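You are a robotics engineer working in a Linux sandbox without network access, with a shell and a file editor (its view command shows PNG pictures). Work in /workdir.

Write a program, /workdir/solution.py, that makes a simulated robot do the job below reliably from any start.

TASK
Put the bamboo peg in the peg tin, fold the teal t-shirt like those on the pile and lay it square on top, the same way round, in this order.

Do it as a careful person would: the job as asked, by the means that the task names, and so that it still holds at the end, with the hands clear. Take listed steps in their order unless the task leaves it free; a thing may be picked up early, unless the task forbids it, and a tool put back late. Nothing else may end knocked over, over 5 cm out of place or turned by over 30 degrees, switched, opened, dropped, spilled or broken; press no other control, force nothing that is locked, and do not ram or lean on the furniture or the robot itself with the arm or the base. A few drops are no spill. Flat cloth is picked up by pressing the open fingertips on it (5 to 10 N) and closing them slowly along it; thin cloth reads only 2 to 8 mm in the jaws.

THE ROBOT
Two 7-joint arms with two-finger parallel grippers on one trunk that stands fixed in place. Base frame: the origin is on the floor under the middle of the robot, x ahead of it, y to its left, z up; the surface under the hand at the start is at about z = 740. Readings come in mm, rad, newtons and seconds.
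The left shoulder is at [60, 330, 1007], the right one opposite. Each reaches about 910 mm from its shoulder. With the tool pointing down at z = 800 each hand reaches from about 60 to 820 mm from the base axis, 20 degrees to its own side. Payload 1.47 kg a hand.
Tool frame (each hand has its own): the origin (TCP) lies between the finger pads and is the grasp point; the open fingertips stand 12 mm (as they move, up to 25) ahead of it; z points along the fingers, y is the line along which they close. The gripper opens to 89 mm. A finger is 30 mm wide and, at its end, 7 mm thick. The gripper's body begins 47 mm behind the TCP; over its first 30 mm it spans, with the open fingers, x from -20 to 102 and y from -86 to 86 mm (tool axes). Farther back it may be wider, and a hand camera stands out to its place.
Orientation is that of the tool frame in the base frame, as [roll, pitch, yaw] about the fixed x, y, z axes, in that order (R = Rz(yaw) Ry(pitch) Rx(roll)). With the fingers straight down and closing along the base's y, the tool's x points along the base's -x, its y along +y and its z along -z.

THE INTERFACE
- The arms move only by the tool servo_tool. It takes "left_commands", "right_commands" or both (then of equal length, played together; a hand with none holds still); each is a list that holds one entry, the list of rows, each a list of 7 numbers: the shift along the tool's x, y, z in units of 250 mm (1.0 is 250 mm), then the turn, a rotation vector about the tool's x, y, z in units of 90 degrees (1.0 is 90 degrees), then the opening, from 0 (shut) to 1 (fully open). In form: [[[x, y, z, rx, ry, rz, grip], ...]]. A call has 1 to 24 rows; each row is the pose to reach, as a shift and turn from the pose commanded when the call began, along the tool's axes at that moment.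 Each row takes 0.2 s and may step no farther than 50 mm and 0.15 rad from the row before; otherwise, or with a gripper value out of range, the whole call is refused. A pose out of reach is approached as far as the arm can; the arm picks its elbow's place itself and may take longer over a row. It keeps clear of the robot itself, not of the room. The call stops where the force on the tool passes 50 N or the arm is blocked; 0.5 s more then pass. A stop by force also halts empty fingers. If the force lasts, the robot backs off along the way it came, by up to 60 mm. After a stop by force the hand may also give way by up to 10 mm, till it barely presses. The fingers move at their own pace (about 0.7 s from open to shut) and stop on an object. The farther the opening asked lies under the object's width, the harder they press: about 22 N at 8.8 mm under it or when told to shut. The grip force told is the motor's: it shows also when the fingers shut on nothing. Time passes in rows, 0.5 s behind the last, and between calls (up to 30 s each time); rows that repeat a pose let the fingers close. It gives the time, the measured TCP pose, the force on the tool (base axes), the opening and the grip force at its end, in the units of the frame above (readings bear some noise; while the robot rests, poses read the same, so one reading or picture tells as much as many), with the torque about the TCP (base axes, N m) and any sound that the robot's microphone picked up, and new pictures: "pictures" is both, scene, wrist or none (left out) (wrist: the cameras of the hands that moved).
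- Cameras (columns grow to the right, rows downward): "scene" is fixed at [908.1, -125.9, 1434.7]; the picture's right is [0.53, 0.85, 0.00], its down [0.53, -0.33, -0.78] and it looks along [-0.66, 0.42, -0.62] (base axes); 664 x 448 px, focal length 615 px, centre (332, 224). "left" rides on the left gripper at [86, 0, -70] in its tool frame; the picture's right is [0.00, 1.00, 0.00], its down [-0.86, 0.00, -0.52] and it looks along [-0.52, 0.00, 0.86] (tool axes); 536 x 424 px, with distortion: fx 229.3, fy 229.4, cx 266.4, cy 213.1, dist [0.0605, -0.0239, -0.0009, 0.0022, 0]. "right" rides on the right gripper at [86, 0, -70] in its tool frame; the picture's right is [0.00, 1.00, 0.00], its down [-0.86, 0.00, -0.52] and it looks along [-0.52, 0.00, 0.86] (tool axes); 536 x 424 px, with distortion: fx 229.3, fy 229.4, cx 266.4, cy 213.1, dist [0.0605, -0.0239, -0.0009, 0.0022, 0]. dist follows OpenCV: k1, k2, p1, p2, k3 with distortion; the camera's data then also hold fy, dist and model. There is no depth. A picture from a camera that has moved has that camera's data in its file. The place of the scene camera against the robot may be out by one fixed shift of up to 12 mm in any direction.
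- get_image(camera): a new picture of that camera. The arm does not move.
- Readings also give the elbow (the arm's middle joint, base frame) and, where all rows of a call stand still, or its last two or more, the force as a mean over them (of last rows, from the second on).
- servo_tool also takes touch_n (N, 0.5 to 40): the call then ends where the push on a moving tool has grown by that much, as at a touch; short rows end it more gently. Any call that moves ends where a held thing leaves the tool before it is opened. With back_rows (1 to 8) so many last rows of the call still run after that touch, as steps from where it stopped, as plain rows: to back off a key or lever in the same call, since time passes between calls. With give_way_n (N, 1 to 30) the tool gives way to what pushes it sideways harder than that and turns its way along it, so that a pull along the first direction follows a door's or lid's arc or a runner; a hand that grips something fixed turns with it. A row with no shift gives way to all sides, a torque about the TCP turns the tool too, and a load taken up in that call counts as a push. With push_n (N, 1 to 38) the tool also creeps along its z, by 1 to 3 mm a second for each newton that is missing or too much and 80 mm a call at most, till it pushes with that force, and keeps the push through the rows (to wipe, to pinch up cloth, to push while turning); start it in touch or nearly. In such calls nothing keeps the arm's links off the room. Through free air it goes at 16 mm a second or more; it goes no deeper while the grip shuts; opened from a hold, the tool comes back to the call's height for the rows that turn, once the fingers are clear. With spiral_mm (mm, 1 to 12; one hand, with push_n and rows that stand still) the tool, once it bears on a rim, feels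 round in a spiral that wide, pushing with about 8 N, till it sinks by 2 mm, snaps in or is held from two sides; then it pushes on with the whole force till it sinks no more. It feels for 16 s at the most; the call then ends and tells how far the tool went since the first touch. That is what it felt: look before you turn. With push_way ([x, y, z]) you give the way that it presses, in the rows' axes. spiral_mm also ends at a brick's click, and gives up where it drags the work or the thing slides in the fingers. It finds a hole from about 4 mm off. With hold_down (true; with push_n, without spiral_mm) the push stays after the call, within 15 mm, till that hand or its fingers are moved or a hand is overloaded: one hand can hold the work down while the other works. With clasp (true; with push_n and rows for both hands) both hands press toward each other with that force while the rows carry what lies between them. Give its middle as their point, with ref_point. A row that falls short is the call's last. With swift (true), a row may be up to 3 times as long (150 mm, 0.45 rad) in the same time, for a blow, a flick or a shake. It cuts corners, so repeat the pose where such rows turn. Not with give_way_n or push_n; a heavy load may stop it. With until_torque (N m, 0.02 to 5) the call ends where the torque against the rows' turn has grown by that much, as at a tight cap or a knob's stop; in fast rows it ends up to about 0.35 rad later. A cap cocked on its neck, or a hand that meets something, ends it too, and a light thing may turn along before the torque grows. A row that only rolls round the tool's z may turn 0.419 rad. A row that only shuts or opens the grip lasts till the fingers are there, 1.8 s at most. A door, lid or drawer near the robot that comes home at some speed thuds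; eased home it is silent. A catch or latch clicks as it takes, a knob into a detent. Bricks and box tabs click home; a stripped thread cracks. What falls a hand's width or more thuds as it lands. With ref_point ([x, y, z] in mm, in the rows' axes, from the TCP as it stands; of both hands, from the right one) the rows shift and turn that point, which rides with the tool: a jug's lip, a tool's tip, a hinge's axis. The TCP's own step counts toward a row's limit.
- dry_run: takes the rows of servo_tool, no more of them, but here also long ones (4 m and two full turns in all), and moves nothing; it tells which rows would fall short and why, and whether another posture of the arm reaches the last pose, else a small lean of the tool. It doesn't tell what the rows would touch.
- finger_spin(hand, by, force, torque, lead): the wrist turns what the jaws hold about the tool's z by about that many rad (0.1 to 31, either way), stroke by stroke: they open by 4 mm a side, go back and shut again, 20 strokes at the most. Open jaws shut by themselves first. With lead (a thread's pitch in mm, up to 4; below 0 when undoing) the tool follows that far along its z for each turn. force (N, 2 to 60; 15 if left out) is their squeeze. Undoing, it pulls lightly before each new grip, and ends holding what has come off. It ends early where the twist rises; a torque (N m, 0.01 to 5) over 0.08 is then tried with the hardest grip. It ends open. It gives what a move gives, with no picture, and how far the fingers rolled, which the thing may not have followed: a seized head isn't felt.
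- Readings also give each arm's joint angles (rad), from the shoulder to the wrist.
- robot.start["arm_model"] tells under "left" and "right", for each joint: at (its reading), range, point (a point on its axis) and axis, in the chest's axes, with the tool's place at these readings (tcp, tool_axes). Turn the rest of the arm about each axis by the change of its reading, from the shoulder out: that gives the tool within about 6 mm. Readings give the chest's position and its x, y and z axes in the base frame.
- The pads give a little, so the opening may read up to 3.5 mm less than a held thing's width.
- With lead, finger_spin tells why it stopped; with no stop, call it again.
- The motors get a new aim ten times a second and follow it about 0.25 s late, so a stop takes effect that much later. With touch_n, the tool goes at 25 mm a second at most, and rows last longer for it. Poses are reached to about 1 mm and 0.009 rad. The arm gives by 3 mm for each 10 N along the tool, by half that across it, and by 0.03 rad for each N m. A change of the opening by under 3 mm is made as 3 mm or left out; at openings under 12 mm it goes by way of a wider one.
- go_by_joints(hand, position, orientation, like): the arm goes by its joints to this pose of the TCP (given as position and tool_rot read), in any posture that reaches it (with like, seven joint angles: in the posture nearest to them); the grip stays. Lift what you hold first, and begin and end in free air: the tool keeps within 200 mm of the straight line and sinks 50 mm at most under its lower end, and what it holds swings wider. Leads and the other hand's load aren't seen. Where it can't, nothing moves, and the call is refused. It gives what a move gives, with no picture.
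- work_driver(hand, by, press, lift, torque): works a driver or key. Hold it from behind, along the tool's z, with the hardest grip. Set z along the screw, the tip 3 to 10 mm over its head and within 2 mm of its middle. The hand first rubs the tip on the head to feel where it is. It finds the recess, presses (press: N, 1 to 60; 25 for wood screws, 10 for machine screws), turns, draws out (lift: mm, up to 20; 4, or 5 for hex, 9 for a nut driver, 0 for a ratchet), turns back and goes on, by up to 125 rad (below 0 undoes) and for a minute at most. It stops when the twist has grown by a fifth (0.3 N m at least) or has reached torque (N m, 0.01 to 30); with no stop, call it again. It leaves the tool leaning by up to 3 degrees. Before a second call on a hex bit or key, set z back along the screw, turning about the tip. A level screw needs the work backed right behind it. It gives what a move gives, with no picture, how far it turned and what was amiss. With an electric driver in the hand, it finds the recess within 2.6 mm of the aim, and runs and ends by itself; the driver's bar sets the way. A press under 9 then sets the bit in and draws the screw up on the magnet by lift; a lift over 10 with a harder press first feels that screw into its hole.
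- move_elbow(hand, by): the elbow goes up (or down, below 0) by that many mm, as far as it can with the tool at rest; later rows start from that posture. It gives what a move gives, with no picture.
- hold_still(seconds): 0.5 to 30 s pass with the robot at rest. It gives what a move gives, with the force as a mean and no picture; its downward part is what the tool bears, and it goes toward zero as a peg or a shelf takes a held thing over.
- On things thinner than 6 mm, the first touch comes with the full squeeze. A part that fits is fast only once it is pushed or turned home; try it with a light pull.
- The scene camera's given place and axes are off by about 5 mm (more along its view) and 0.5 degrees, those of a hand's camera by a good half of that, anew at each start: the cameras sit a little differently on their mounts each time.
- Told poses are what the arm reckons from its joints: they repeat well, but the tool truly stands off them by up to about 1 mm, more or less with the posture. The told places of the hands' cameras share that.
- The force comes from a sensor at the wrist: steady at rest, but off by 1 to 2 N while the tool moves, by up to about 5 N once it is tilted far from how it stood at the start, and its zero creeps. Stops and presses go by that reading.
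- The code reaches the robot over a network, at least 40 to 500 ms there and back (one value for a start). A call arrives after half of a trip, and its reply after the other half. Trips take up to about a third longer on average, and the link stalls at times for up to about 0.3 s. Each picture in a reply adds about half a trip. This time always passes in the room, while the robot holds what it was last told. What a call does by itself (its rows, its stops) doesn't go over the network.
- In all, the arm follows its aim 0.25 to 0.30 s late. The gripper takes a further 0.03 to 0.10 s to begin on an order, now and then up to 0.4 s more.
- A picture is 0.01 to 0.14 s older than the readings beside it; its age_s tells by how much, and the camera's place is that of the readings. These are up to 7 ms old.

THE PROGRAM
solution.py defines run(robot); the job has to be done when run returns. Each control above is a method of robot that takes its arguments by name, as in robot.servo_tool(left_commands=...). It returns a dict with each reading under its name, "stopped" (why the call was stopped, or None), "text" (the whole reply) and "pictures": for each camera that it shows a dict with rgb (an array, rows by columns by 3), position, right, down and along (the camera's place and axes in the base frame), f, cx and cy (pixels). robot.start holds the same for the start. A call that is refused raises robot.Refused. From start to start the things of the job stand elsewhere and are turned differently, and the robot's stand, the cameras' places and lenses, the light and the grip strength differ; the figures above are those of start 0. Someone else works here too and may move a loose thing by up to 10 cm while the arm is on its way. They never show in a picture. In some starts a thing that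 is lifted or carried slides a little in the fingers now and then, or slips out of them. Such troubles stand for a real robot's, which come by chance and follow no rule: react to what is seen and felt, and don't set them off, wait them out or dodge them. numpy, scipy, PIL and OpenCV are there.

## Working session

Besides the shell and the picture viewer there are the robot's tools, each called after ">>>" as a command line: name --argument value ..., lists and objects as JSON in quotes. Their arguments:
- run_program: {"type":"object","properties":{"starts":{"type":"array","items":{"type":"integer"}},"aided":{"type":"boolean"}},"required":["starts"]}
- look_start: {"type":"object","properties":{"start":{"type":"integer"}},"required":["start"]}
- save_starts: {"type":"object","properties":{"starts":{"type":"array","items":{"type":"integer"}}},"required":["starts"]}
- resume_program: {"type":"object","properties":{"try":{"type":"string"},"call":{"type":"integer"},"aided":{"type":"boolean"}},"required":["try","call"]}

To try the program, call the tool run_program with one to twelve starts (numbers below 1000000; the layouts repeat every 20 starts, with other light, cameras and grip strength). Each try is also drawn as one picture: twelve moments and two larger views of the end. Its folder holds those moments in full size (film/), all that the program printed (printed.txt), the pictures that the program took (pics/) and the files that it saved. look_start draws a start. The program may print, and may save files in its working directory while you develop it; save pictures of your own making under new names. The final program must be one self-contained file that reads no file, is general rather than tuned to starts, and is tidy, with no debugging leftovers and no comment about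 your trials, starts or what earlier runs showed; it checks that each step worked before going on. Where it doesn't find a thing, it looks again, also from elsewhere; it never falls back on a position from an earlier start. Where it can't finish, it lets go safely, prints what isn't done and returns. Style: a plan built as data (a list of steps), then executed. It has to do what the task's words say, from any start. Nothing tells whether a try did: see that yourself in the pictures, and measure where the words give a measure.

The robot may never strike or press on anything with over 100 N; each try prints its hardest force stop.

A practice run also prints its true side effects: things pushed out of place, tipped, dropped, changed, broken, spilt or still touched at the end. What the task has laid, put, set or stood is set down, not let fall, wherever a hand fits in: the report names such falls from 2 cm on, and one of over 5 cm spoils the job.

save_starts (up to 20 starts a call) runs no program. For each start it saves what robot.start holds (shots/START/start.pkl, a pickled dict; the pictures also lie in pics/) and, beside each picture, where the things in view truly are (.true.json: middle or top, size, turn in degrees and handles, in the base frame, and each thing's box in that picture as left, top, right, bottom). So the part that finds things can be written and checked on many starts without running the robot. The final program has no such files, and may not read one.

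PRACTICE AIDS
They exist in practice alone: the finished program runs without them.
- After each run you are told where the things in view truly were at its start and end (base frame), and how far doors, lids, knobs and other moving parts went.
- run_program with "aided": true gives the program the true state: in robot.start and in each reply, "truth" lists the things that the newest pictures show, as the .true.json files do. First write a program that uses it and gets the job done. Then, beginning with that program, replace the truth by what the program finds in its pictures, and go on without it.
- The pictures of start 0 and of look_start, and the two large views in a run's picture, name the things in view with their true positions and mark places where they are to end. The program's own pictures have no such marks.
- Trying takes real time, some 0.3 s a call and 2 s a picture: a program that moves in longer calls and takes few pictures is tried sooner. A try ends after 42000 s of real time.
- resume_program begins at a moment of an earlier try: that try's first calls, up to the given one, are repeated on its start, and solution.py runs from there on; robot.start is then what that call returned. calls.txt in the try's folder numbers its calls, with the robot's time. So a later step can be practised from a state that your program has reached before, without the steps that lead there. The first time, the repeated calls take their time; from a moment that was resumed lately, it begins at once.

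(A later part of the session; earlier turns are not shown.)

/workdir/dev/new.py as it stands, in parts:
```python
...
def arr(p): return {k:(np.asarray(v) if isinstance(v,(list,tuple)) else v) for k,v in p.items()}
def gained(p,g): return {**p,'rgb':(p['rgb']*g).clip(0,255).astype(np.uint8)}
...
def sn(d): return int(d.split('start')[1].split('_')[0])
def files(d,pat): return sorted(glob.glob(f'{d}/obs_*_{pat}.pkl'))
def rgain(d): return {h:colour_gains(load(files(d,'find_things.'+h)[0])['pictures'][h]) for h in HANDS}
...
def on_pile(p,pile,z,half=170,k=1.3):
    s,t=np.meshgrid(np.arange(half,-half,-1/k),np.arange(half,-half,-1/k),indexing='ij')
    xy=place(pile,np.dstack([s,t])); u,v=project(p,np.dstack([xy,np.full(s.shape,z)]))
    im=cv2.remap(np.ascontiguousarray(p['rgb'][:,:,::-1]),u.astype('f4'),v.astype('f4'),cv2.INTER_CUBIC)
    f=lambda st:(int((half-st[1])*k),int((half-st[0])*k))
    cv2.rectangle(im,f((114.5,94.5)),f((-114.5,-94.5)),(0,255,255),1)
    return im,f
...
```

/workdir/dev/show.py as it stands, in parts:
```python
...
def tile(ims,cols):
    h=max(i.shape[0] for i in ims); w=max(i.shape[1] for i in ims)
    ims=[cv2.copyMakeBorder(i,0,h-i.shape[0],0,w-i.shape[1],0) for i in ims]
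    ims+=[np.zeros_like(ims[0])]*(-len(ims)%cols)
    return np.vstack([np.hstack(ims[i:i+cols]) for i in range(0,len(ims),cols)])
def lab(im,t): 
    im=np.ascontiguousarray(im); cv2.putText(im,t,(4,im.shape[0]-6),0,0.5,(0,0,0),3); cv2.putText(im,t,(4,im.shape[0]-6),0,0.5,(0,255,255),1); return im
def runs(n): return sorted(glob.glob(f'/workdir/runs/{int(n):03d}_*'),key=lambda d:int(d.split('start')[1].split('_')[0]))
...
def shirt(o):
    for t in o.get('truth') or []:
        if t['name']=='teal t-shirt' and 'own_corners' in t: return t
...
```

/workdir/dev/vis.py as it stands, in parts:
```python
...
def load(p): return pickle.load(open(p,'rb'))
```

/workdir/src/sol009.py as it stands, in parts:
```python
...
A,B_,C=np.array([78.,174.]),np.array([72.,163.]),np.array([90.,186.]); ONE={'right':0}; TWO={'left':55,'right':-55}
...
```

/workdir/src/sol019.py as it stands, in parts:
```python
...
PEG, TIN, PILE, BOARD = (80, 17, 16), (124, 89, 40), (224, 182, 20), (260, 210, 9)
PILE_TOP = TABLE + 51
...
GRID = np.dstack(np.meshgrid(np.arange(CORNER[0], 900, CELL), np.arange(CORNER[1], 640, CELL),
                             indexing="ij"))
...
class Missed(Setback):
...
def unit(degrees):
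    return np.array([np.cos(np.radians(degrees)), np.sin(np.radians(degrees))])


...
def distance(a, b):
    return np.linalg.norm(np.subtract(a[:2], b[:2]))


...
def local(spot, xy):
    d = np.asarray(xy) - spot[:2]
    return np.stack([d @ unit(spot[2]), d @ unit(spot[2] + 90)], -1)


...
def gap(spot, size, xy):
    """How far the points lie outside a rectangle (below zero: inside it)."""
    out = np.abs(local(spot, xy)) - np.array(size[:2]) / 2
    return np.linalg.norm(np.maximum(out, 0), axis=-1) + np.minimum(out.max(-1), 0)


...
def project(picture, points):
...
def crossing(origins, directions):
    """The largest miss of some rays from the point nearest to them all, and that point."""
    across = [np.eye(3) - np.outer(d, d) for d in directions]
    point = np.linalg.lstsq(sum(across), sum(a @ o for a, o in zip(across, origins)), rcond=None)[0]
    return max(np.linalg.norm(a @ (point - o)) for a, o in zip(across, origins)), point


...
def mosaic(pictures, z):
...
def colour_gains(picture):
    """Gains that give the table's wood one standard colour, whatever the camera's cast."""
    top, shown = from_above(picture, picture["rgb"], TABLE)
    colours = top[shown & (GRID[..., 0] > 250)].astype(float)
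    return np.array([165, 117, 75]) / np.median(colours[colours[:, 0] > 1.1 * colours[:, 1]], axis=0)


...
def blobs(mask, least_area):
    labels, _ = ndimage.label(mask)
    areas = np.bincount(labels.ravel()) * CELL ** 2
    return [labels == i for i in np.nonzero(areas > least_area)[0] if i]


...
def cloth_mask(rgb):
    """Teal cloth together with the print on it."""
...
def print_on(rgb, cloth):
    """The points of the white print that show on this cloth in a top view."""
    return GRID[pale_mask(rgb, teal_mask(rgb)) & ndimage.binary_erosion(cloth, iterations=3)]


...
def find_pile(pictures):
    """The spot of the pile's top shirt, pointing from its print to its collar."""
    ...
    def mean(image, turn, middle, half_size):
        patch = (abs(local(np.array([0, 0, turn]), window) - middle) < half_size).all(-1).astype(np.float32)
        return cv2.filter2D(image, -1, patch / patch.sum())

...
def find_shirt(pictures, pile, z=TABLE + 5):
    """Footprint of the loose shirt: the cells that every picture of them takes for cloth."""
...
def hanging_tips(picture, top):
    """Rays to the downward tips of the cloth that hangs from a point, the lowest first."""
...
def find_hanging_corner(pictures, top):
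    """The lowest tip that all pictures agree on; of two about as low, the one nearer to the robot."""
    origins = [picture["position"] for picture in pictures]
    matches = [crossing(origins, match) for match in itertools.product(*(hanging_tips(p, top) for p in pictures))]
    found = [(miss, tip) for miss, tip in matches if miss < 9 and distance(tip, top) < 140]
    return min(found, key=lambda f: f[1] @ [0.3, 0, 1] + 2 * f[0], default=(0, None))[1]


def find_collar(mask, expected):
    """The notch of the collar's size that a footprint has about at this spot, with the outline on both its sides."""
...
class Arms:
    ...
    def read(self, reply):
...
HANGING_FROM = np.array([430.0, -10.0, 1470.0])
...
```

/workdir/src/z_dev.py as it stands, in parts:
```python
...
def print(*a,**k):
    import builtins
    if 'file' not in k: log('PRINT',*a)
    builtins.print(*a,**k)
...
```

View /workdir/runs/019_start814/film.png

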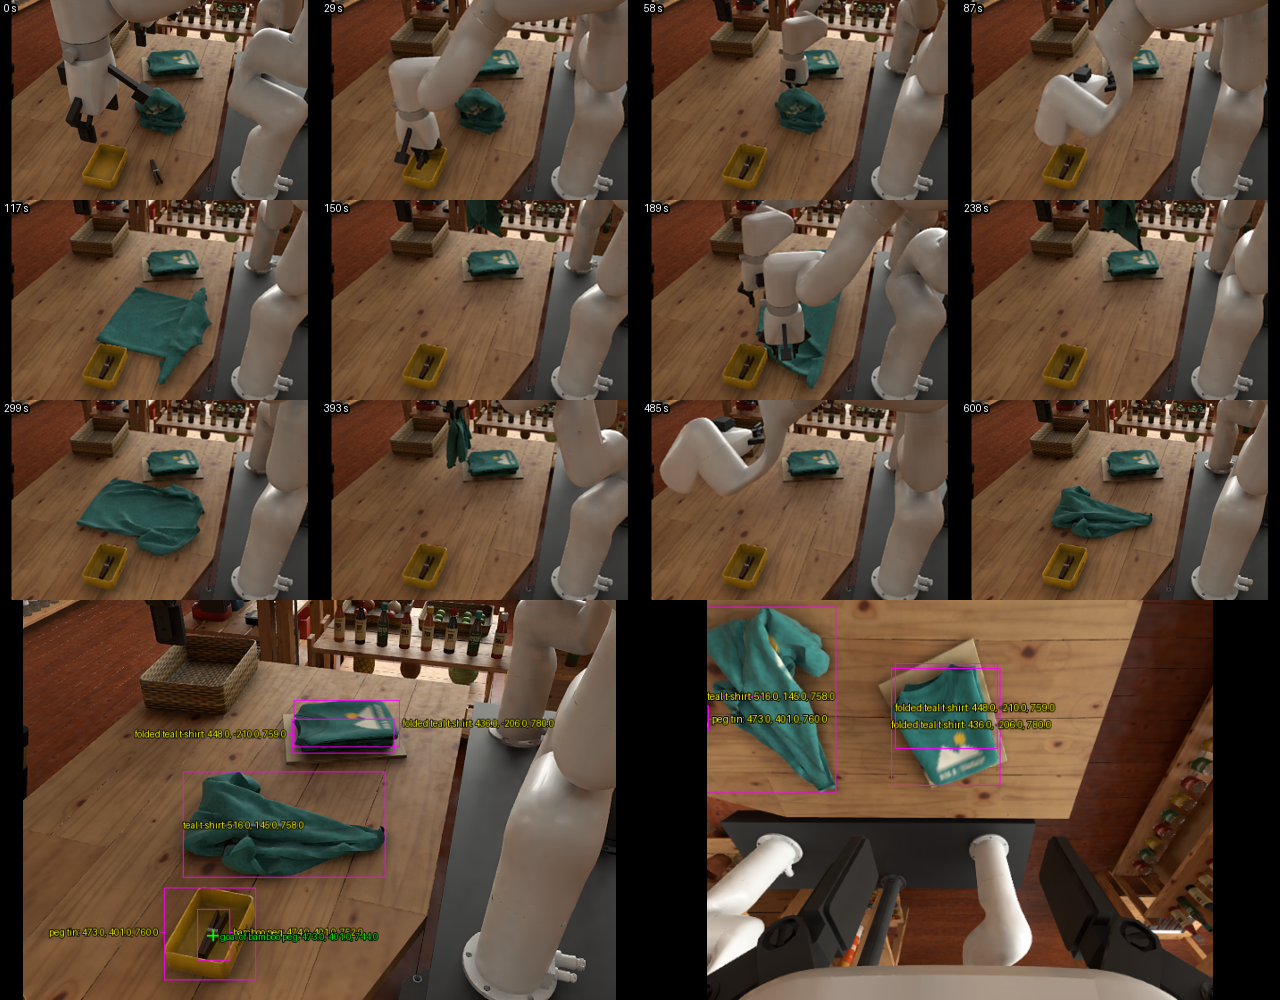

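```bash
cd /workdir; cat runs/019_start814/pics/005_left.json | head -c 900; echo; ls runs/019_start814/pics/*.png | xargs -n1 basename | tr '\n' ' '; echo; grep -c get_image runs/019_start814/calls.txt; ls runs/019_start814/film
```

```text
{"position": [556.5, 331.5, 1264.0], "right": [0.0007, -1.0, 0.0004], "down": [-0.8561, -0.0004, 0.5168], "along": [-0.5168, -0.0006, -0.8561], "f": 229.3, "cx": 266.4, "cy": 213.1, "fy": 229.4, "dist": [0.0605, -0.0239, -0.0009, 0.0022, 0], "model": "radial", "age_s": 0.115}
000_left.png 000_right.png 000_scene.png 005_left.png 006_right.png 008_left.png 009_right.png 011_left.png 012_right.png 015_left.png 023_left.png 029_left.png 033_left.png 034_right.png 036_left.png 037_right.png 040_right.png 051_left.png 053_left.png 055_left.png 061_left.png 063_left.png 066_left.png 071_left.png 073_left.png 075_left.png 084_left.png 085_right.png 092_left.png 093_right.png 095_left.png 096_right.png 098_right.png 109_left.png 111_left.png 114_left.png 123_left.png 124_right.png 134_left.png 135_right.png 142_left.png 143_right.png 145_left.png 146_right.png 148_right.png 158_left.png 160_left.png 162_left.png 165_left.png 167_left.png 169_left.png 176_left.png 177_right.png 187_left.png 188_right.png 197_left.png 199_left.png 202_left.png 203_right.png 213_right.png 216_left.png 217_right.png 225_left.png 226_right.png 228_right.png 250_right.png 267_left.png 268_right.png 270_left.png 271_right.png 274_right.png 282_left.png 284_left.png 286_left.png 288_left.png 291_left.png 293_left.png 295_left.png 297_left.png 299_left.png 303_left.png 305_left.png 307_left.png 319_left.png 320_right.png 322_left.png 323_right.png 326_right.png 334_left.png 336_left.png 338_left.png 340_left.png 342_left.png 344_left.png 
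91
00_0s.png
01_29s.png
02_58s.png
03_87s.png
04_117s.png
05_150s.png
06_189s.png
07_238s.png
08_299s.png
09_393s.png
10_485s.png
11_600s.png
```

```bash
cd /workdir; cat > dev/clean.py <<'E'
exec(open('/workdir/dev/new.py').read())
import json
def cpics(d):
    out=[];G={}
    for f in sorted(glob.glob(d+'/pics/*.png')):
        n,h=os.path.basename(f)[:-4].split('_')
        if int(n)==0: continue
        p=arr(json.load(open(f[:-4]+'.json'))); p['rgb']=cv2.imread(f)[:,:,::-1].copy()
        if h not in G: G[h]=colour_gains(p)
        p=gained(p,G[h]); p['n']=int(n); p['hand']=h; out.append(p)
    return out
def pairs(P): return [(a,b) for a,b in zip(P,P[1:]) if a['hand']=='left' and b['hand']=='right' and b['n']==a['n']+1]
def pile_views(P): return [p for p in P if p['hand']=='right' and abs(p['position'][2]-1174)<25 and p['position'][1]<-120]
def cfinals(n,out='v/a.jpg',cols=4):
    ims=[]
    for d in runs(n):
        P=cpics(d); V=pile_views(P); pile=find_pile([V[-2]]); p=V[-1]
        rgb=mosaic([p],PILE_TOP+16)[0]; stack=max(blobs(cloth_mask(rgb),25000),key=np.sum); w=print_on(rgb,stack)
        im,f=on_pile(p,pile,808)
        ims.append(lab(im,f"{sn(d)} out{gap(pile,PILE,GRID[stack]).max():.0f} n{len(w)} print{local(pile,w.mean(0)).round()}"))
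    cv2.imwrite(out,tile(ims,cols))
E
python3 -c "
exec(open('dev/clean.py').read()); cfinals(19)"
```

```text
(no output)
```

View /workdir/v/a.jpg

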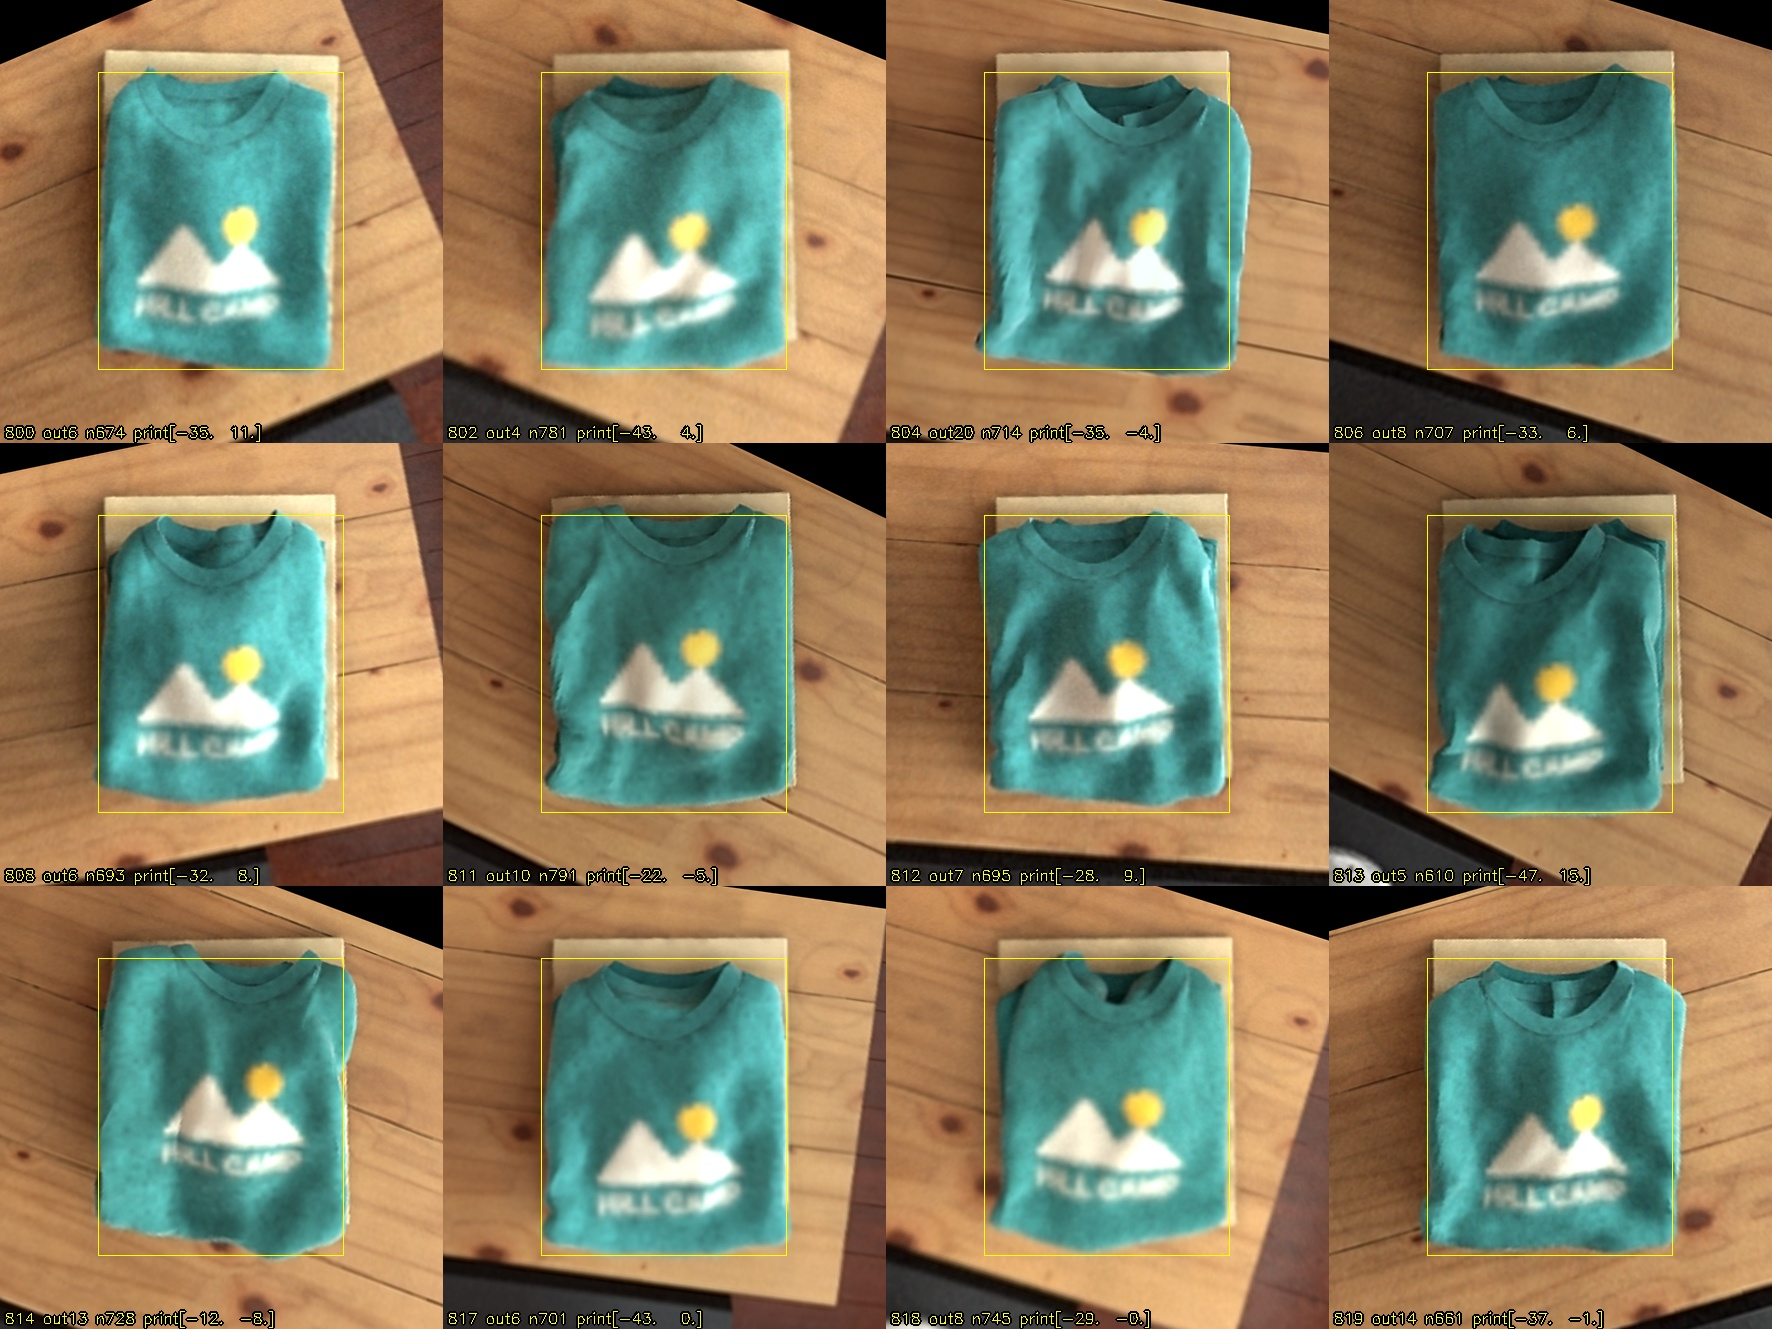

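```bash
cd /workdir; python3 - <<'E'
exec(open('dev/clean.py').read())
ims=[]
for d in runs(19):
    if sn(d) not in (804,811,814,818): continue
    P=cpics(d); Q=[(a,b) for a,b in pairs(P) if a['position'][2]>1275 and a['n']<230+100*(sn(d)==804)]
    row=[lab(top([a,b],half=150,x1=720,c=130 if sn(d)!=818 else 40,scale=0.68),f"{sn(d)} {a['n']}") for a,b in Q][:10]
    ims+=row+[np.zeros((30,30,3),'u1')]*(10-len(row)); print(sn(d),len(Q))
cv2.imwrite('v/a.jpg',tile(ims,10))
E
```

```text
804 11
811 8
814 8
818 5
```

View /workdir/v/a.jpg

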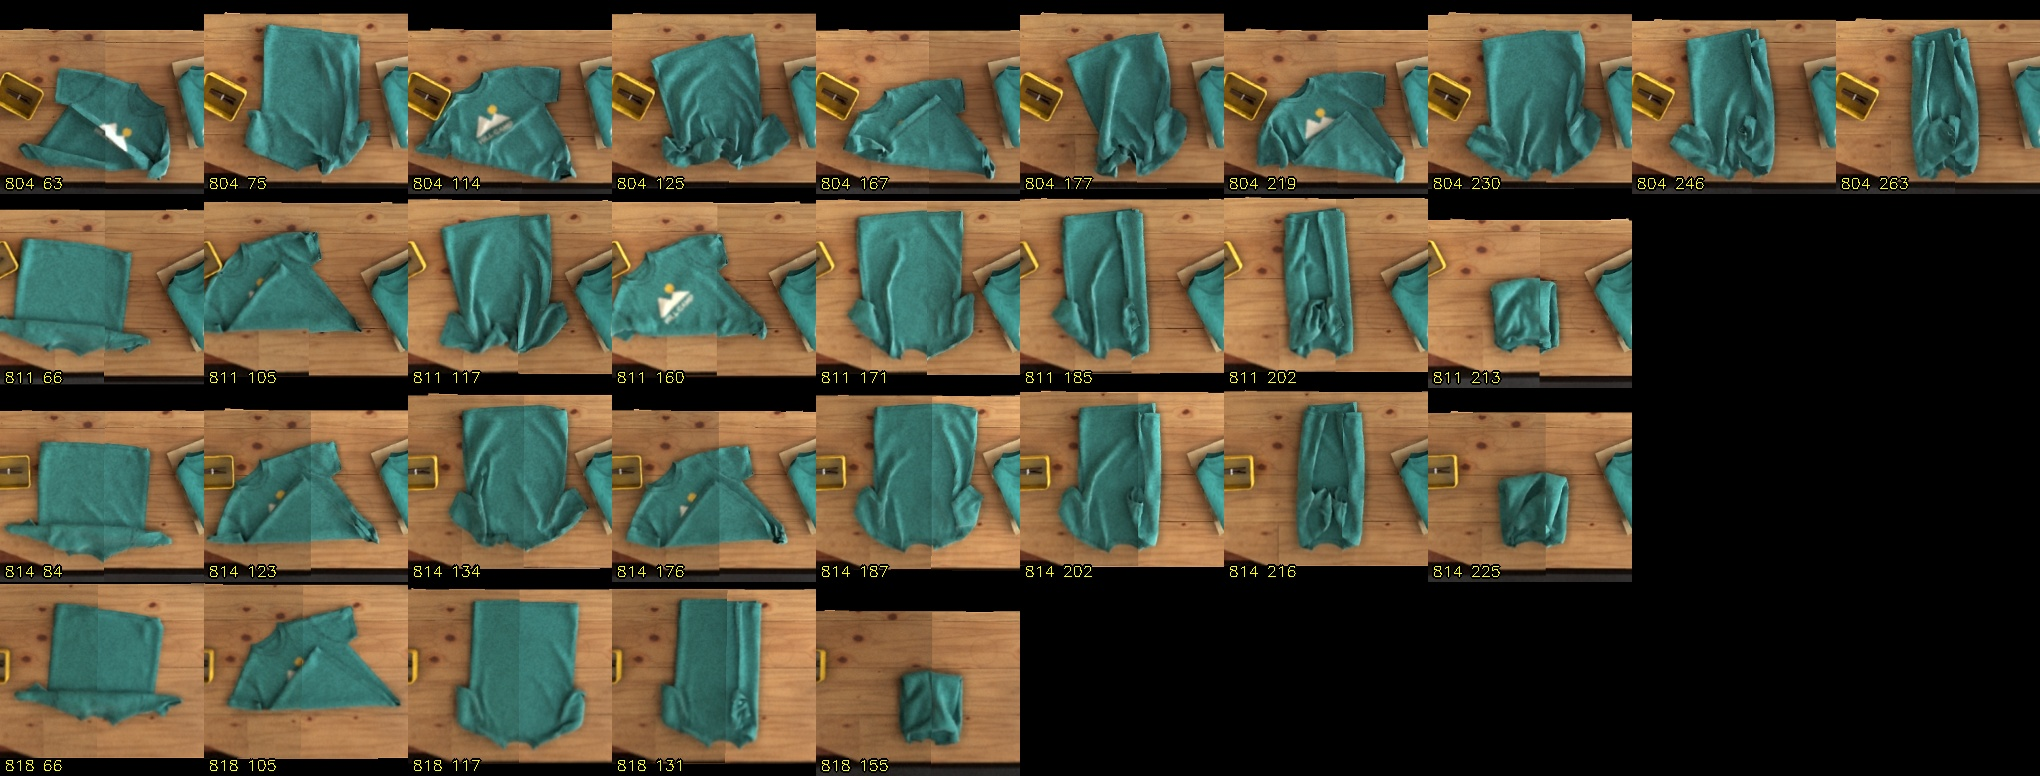

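```bash
cd /workdir; python3 - <<'E'
exec(open('dev/clean.py').read())
ims=[]
for d in runs(19):
    if sn(d) not in (804,811,814,818): continue
    P=cpics(d); A=pairs(P); pile=find_pile(list(A[1])); Q=[(a,b) for a,b in A if a['position'][2]>1275]
    for (a,b),(c,e) in zip(Q,Q[1:]):
        if not 8<c['n']-a['n']<13 or (sn(d),a['n']) not in ((804,63),(804,114),(804,167),(804,219),(811,105),(811,160),(814,123),(814,176),(818,105)): continue
        fp=find_shirt([a,b],pile); cen=GRID[fp].mean(0)
        cand=[find_collar(fp,np.r_[cen+o,t]) for o,t in (((90,-120),146),((80,-130),135),((60,110),227),((90,90),215))]
        col=next(filter(None,cand)); down=unit(col.spot[2]); gr=[s[43]+5*down for s in col.sides]
        print(sn(d),a['n'],col.spot,gr,round(distance(*gr)))
        def draw(im):
            for g in gr: cv2.circle(im,px(g),2,(0,0,255),-1)
            for s in col.sides: cv2.circle(im,px(s[0]),1,(0,255,255),-1)
        ims.append(lab(top([a,b],half=145,x1=640,c=cen[1],scale=1.15,draw=draw),f"{sn(d)} {a['n']}"))
        ims.append(lab(top([c,e],half=125,x1=640,c=GRID[find_shirt([c,e],pile)].mean(0)[1],scale=1.3),f"{sn(d)} {c['n']}"))
cv2.imwrite('v/a.jpg',tile(ims,6))
E
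```

```text
804 63 [437.5  -9.  140.5] [array([490.2, 116.3]), array([316.5, -64.8])] 251
804 114 [470.9 250.8 215.2] [array([365.4, 334.5]), array([511.9, 120.9])] 259
804 167 [414.4 262.4 219.2] [array([303.7, 335.1]), array([464.2, 137.5])] 255
804 219 [453.9 222.8 216.2] [array([348.4, 308.5]), array([497.9,  93.3])] 262
811 105 [519.2 361.5 226.8] [array([393.7, 438.7]), array([582.5, 231.5])] 280
811 160 [502.7 361.9 224.3] [array([385.4, 424.5]), array([562.3, 241.1])] 255
814 123 [474.6 296.1 220.7] [array([363.6, 366.3]), array([526.6, 172.8])] 253
814 176 [467.  281.6 220.9] [array([353.7, 354.5]), array([524.2, 157.2])] 261
818 105 [559.8 156.8 220.8] [array([445.9, 223.5]), array([608.6,  32.9])] 251
```

View /workdir/v/a.jpg

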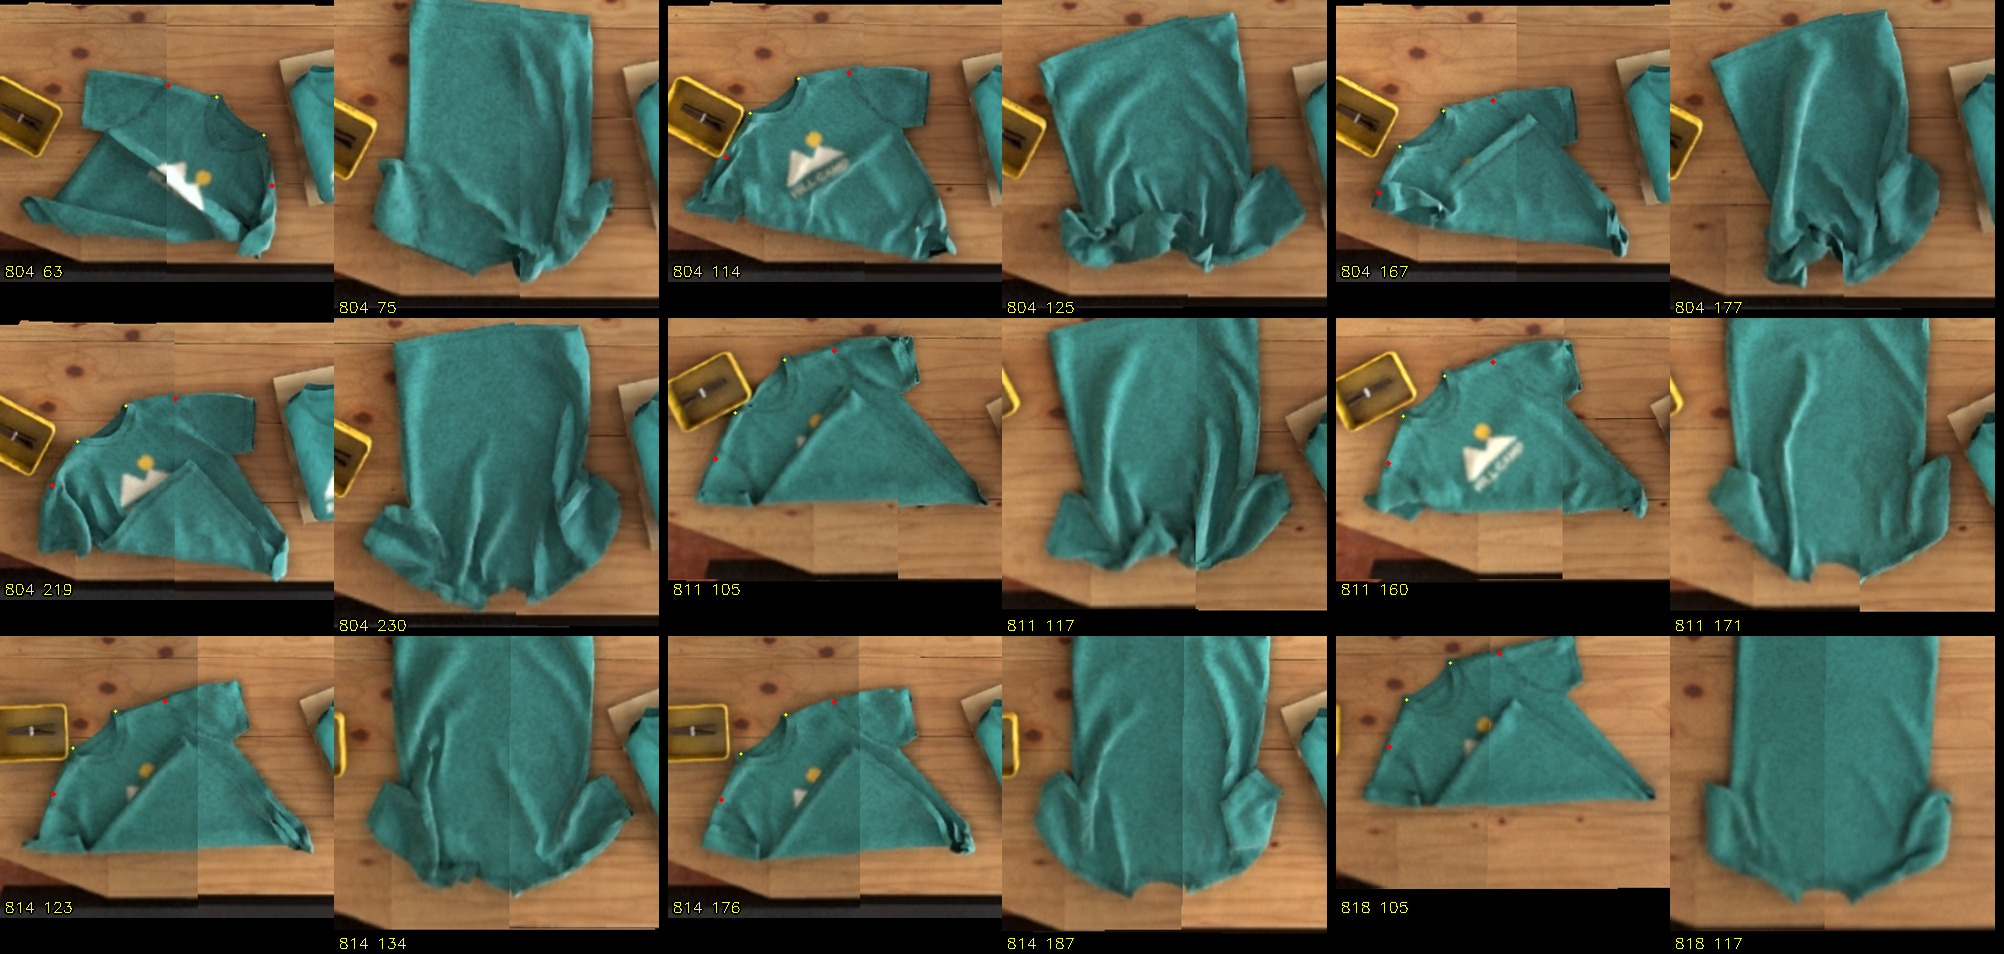

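```bash
cd /workdir; cat > dev/hang3.py <<'E'
exec(open('dev/clean.py').read())
top_=HANGING_FROM; ims=[]
for d in runs(19):
    P=cpics(d); W=[]
    for p in P:
        if p['hand']=='left' and abs(p['along'][2])<0.7: W.append(p)
        elif W: break
    for i in range(0,len(W),3):
        T=W[i:i+3]; origins=[p['position'] for p in T]
        M=[crossing(origins,m) for m in itertools.product(*(hanging_tips(p,top_) for p in T))]
        F=sorted([(round(m,1),t.round().tolist()) for m,t in M if m<14 and distance(t,top_)<140],key=lambda f:f[1][2])
        c=find_hanging_corner(T,top_); print(sn(d),i//3,None if c is None else c.round(),F)
        if sn(d) in (811,814,818) or (sn(d) in (800,812) and i==0):
            for p in T:
                im=np.clip(p['rgb'][:,:,::-1]*1.5,0,255).astype('u1').copy(); cc=int(np.mean(project(p,[[430,-10,1020]])[0]))
                im=cv2.resize(im,None,fx=1.5,fy=1.5,interpolation=cv2.INTER_CUBIC)
                for r in hanging_tips(p,top_):
                    u,v=project(p,[p['position']+200*r]); cv2.circle(im,(int(u[0]*1.5),int(v[0]*1.5)),3,(0,255,255),1)
                if c is not None: u,v=project(p,[c]); cv2.circle(im,(int(u[0]*1.5),int(v[0]*1.5)),6,(0,0,255),1)
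                lo=int(np.clip(cc*1.5-150,0,504)); ims.append(lab(np.ascontiguousarray(im[90:390,lo:lo+300][::-1,::-1]),f"{sn(d)} {i//3}"))
cv2.imwrite('v/a.jpg',tile(ims,6))
E
python3 dev/hang3.py
```

```text
800 0 [408.  -7. 987.] [(np.float64(1.8), [408.0, -7.0, 987.0]), (np.float64(0.7), [480.0, -27.0, 994.0])]
802 0 [390. -62. 989.] [(np.float64(2.4), [390.0, -62.0, 989.0])]
804 0 [379.  -0. 994.] [(np.float64(3.1), [379.0, -0.0, 994.0]), (np.float64(1.1), [478.0, -16.0, 1001.0])]
806 0 [395.  47. 987.] [(np.float64(9.5), [412.0, 102.0, 972.0]), (np.float64(2.7), [395.0, 47.0, 987.0]), (np.float64(2.5), [473.0, -42.0, 993.0])]
808 0 [368. -23. 987.] [(np.float64(1.6), [368.0, -23.0, 987.0]), (np.float64(0.8), [484.0, -20.0, 994.0])]
811 0 [458. -59. 988.] [(np.float64(0.4), [458.0, -59.0, 988.0])]
812 0 [406. -75. 988.] [(np.float64(1.0), [406.0, -75.0, 988.0])]
813 0 [419.   8. 991.] [(np.float64(13.5), [432.0, 70.0, 978.0]), (np.float64(3.9), [419.0, 8.0, 991.0]), (np.float64(0.9), [485.0, -39.0, 1001.0])]
814 0 [420.  73. 975.] [(np.float64(8.7), [420.0, 73.0, 975.0]), (np.float64(5.2), [469.0, -54.0, 993.0])]
814 1 [421.  73. 976.] [(np.float64(7.0), [421.0, 73.0, 976.0]), (np.float64(1.6), [471.0, -55.0, 993.0])]
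814 2 [464. -33. 990.] [(np.float64(10.6), [423.0, 65.0, 977.0]), (np.float64(1.9), [464.0, -33.0, 990.0])]
817 0 [381. -47. 992.] [(np.float64(13.6), [424.0, 54.0, 978.0]), (np.float64(1.0), [381.0, -47.0, 992.0]), (np.float64(2.5), [439.0, -11.0, 993.0])]
818 0 [456. -38. 985.] [(np.float64(1.9), [456.0, -38.0, 985.0])]
819 0 [408.   4. 984.] [(np.float64(5.7), [408.0, 4.0, 984.0]), (np.float64(0.5), [479.0, -30.0, 997.0])]
```

View /workdir/v/a.jpg

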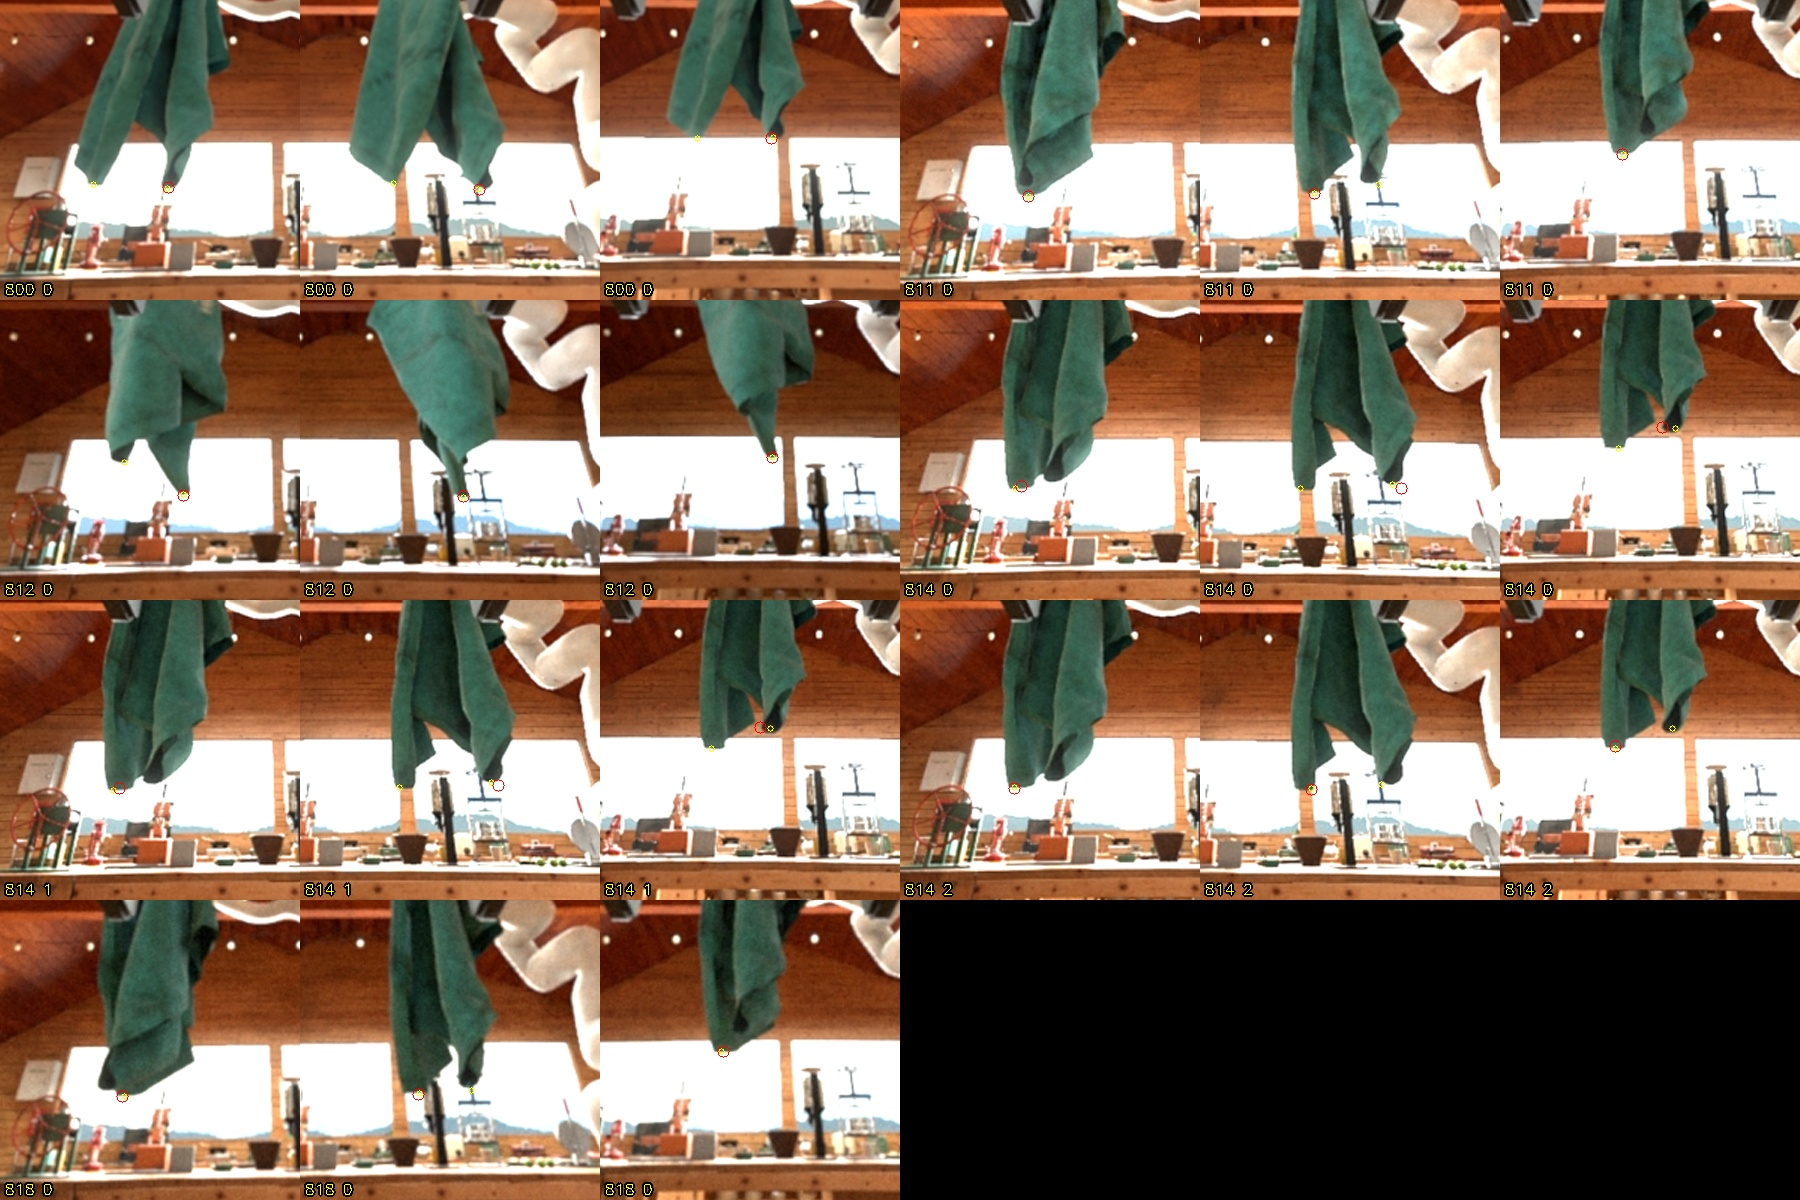

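```bash
cd /workdir; cat > dev/hang4.py <<'E'
exec(open('dev/clean.py').read())
top_=HANGING_FROM; ims=[]
for d in runs(16)+runs(17)+runs(18):
    F=files(d,'catch_hanging_corner.left'); g=rgain(d)['left']
    for i in range(0,len(F)-2,3):
        o=load(F[i])
        if o['pictures']['left']['position'][2]<990: continue
        O=[load(f) for f in F[i:i+3]]; t=[shirt(o) for o in O if shirt(o)]
        if not t: continue
        C=np.array(t[-1]['own_corners']); T=[gained(o['pictures']['left'],g) for o in O]
        if C[:,2].min()>1060: continue
        origins=[p['position'] for p in T]
        M=[crossing(origins,m) for m in itertools.product(*(hanging_tips(p,top_) for p in T))]
        Fd=sorted([(float(round(m,1)),t.round().tolist()) for m,t in M if m<14 and distance(t,top_)<140],key=lambda f:f[1][2])
        print(sn(d),i//3,T[0]['position'],C[np.argsort(C[:,2])[:2]].tolist(),Fd)
        for p in T:
            im=np.clip(p['rgb'][:,:,::-1]*1.5,0,255).astype('u1').copy(); cc=int(np.mean(project(p,[[430,-10,1020]])[0]))
            im=cv2.resize(im,None,fx=1.5,fy=1.5,interpolation=cv2.INTER_CUBIC)
            for r in hanging_tips(p,top_):
                u,v=project(p,[p['position']+200*r]); cv2.circle(im,(int(u[0]*1.5),int(v[0]*1.5)),3,(0,255,255),1)
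            lo=int(np.clip(cc*1.5-150,0,504)); ims.append(lab(np.ascontiguousarray(im[0:300,lo:lo+300][::-1,::-1]),f"{sn(d)} {i//3}"))
cv2.imwrite('v/a.jpg',tile(ims[:18],6))
E
python3 dev/hang4.py
```

```text
604 1 [ 335.2  310.3 1019.4] [[431.0, 20.0, 986.0], [471.0, -24.0, 1004.0]] [(12.9, [473.0, -61.0, 984.0]), (0.5, [435.0, 25.0, 985.0])]
700 4 [ 334.4  308.5 1019.6] [[378.0, -6.0, 1045.0], [398.0, 5.0, 1153.0]] [(7.6, [427.0, 119.0, 1029.0]), (0.6, [493.0, -5.0, 1039.0]), (0.7, [382.0, 14.0, 1042.0])]
700 7 [ 334.1  308.3 1021.6] [[445.0, -103.0, 1003.0], [485.0, -72.0, 1157.0]] [(2.9, [447.0, -102.0, 1006.0])]
702 5 [ 336.7  308.6 1020.5] [[408.0, -32.0, 980.0], [392.0, 29.0, 1143.0]] [(2.3, [397.0, -44.0, 981.0]), (4.3, [457.0, -21.0, 982.0]), (12.0, [436.0, 58.0, 988.0])]
707 9 [ 334.9  309.1 1018.3] [[337.0, 45.0, 1039.0], [429.0, 59.0, 1162.0]] [(10.8, [405.0, 120.0, 1019.0]), (6.0, [409.0, 98.0, 1021.0]), (9.8, [396.0, -59.0, 1032.0])]
717 4 [ 335.5  309.4 1020.2] [[397.0, 32.0, 1045.0], [442.0, -11.0, 1148.0]] [(7.0, [407.0, 92.0, 1024.0]), (9.4, [432.0, 49.0, 1029.0]), (8.6, [387.0, 34.0, 1029.0])]
```

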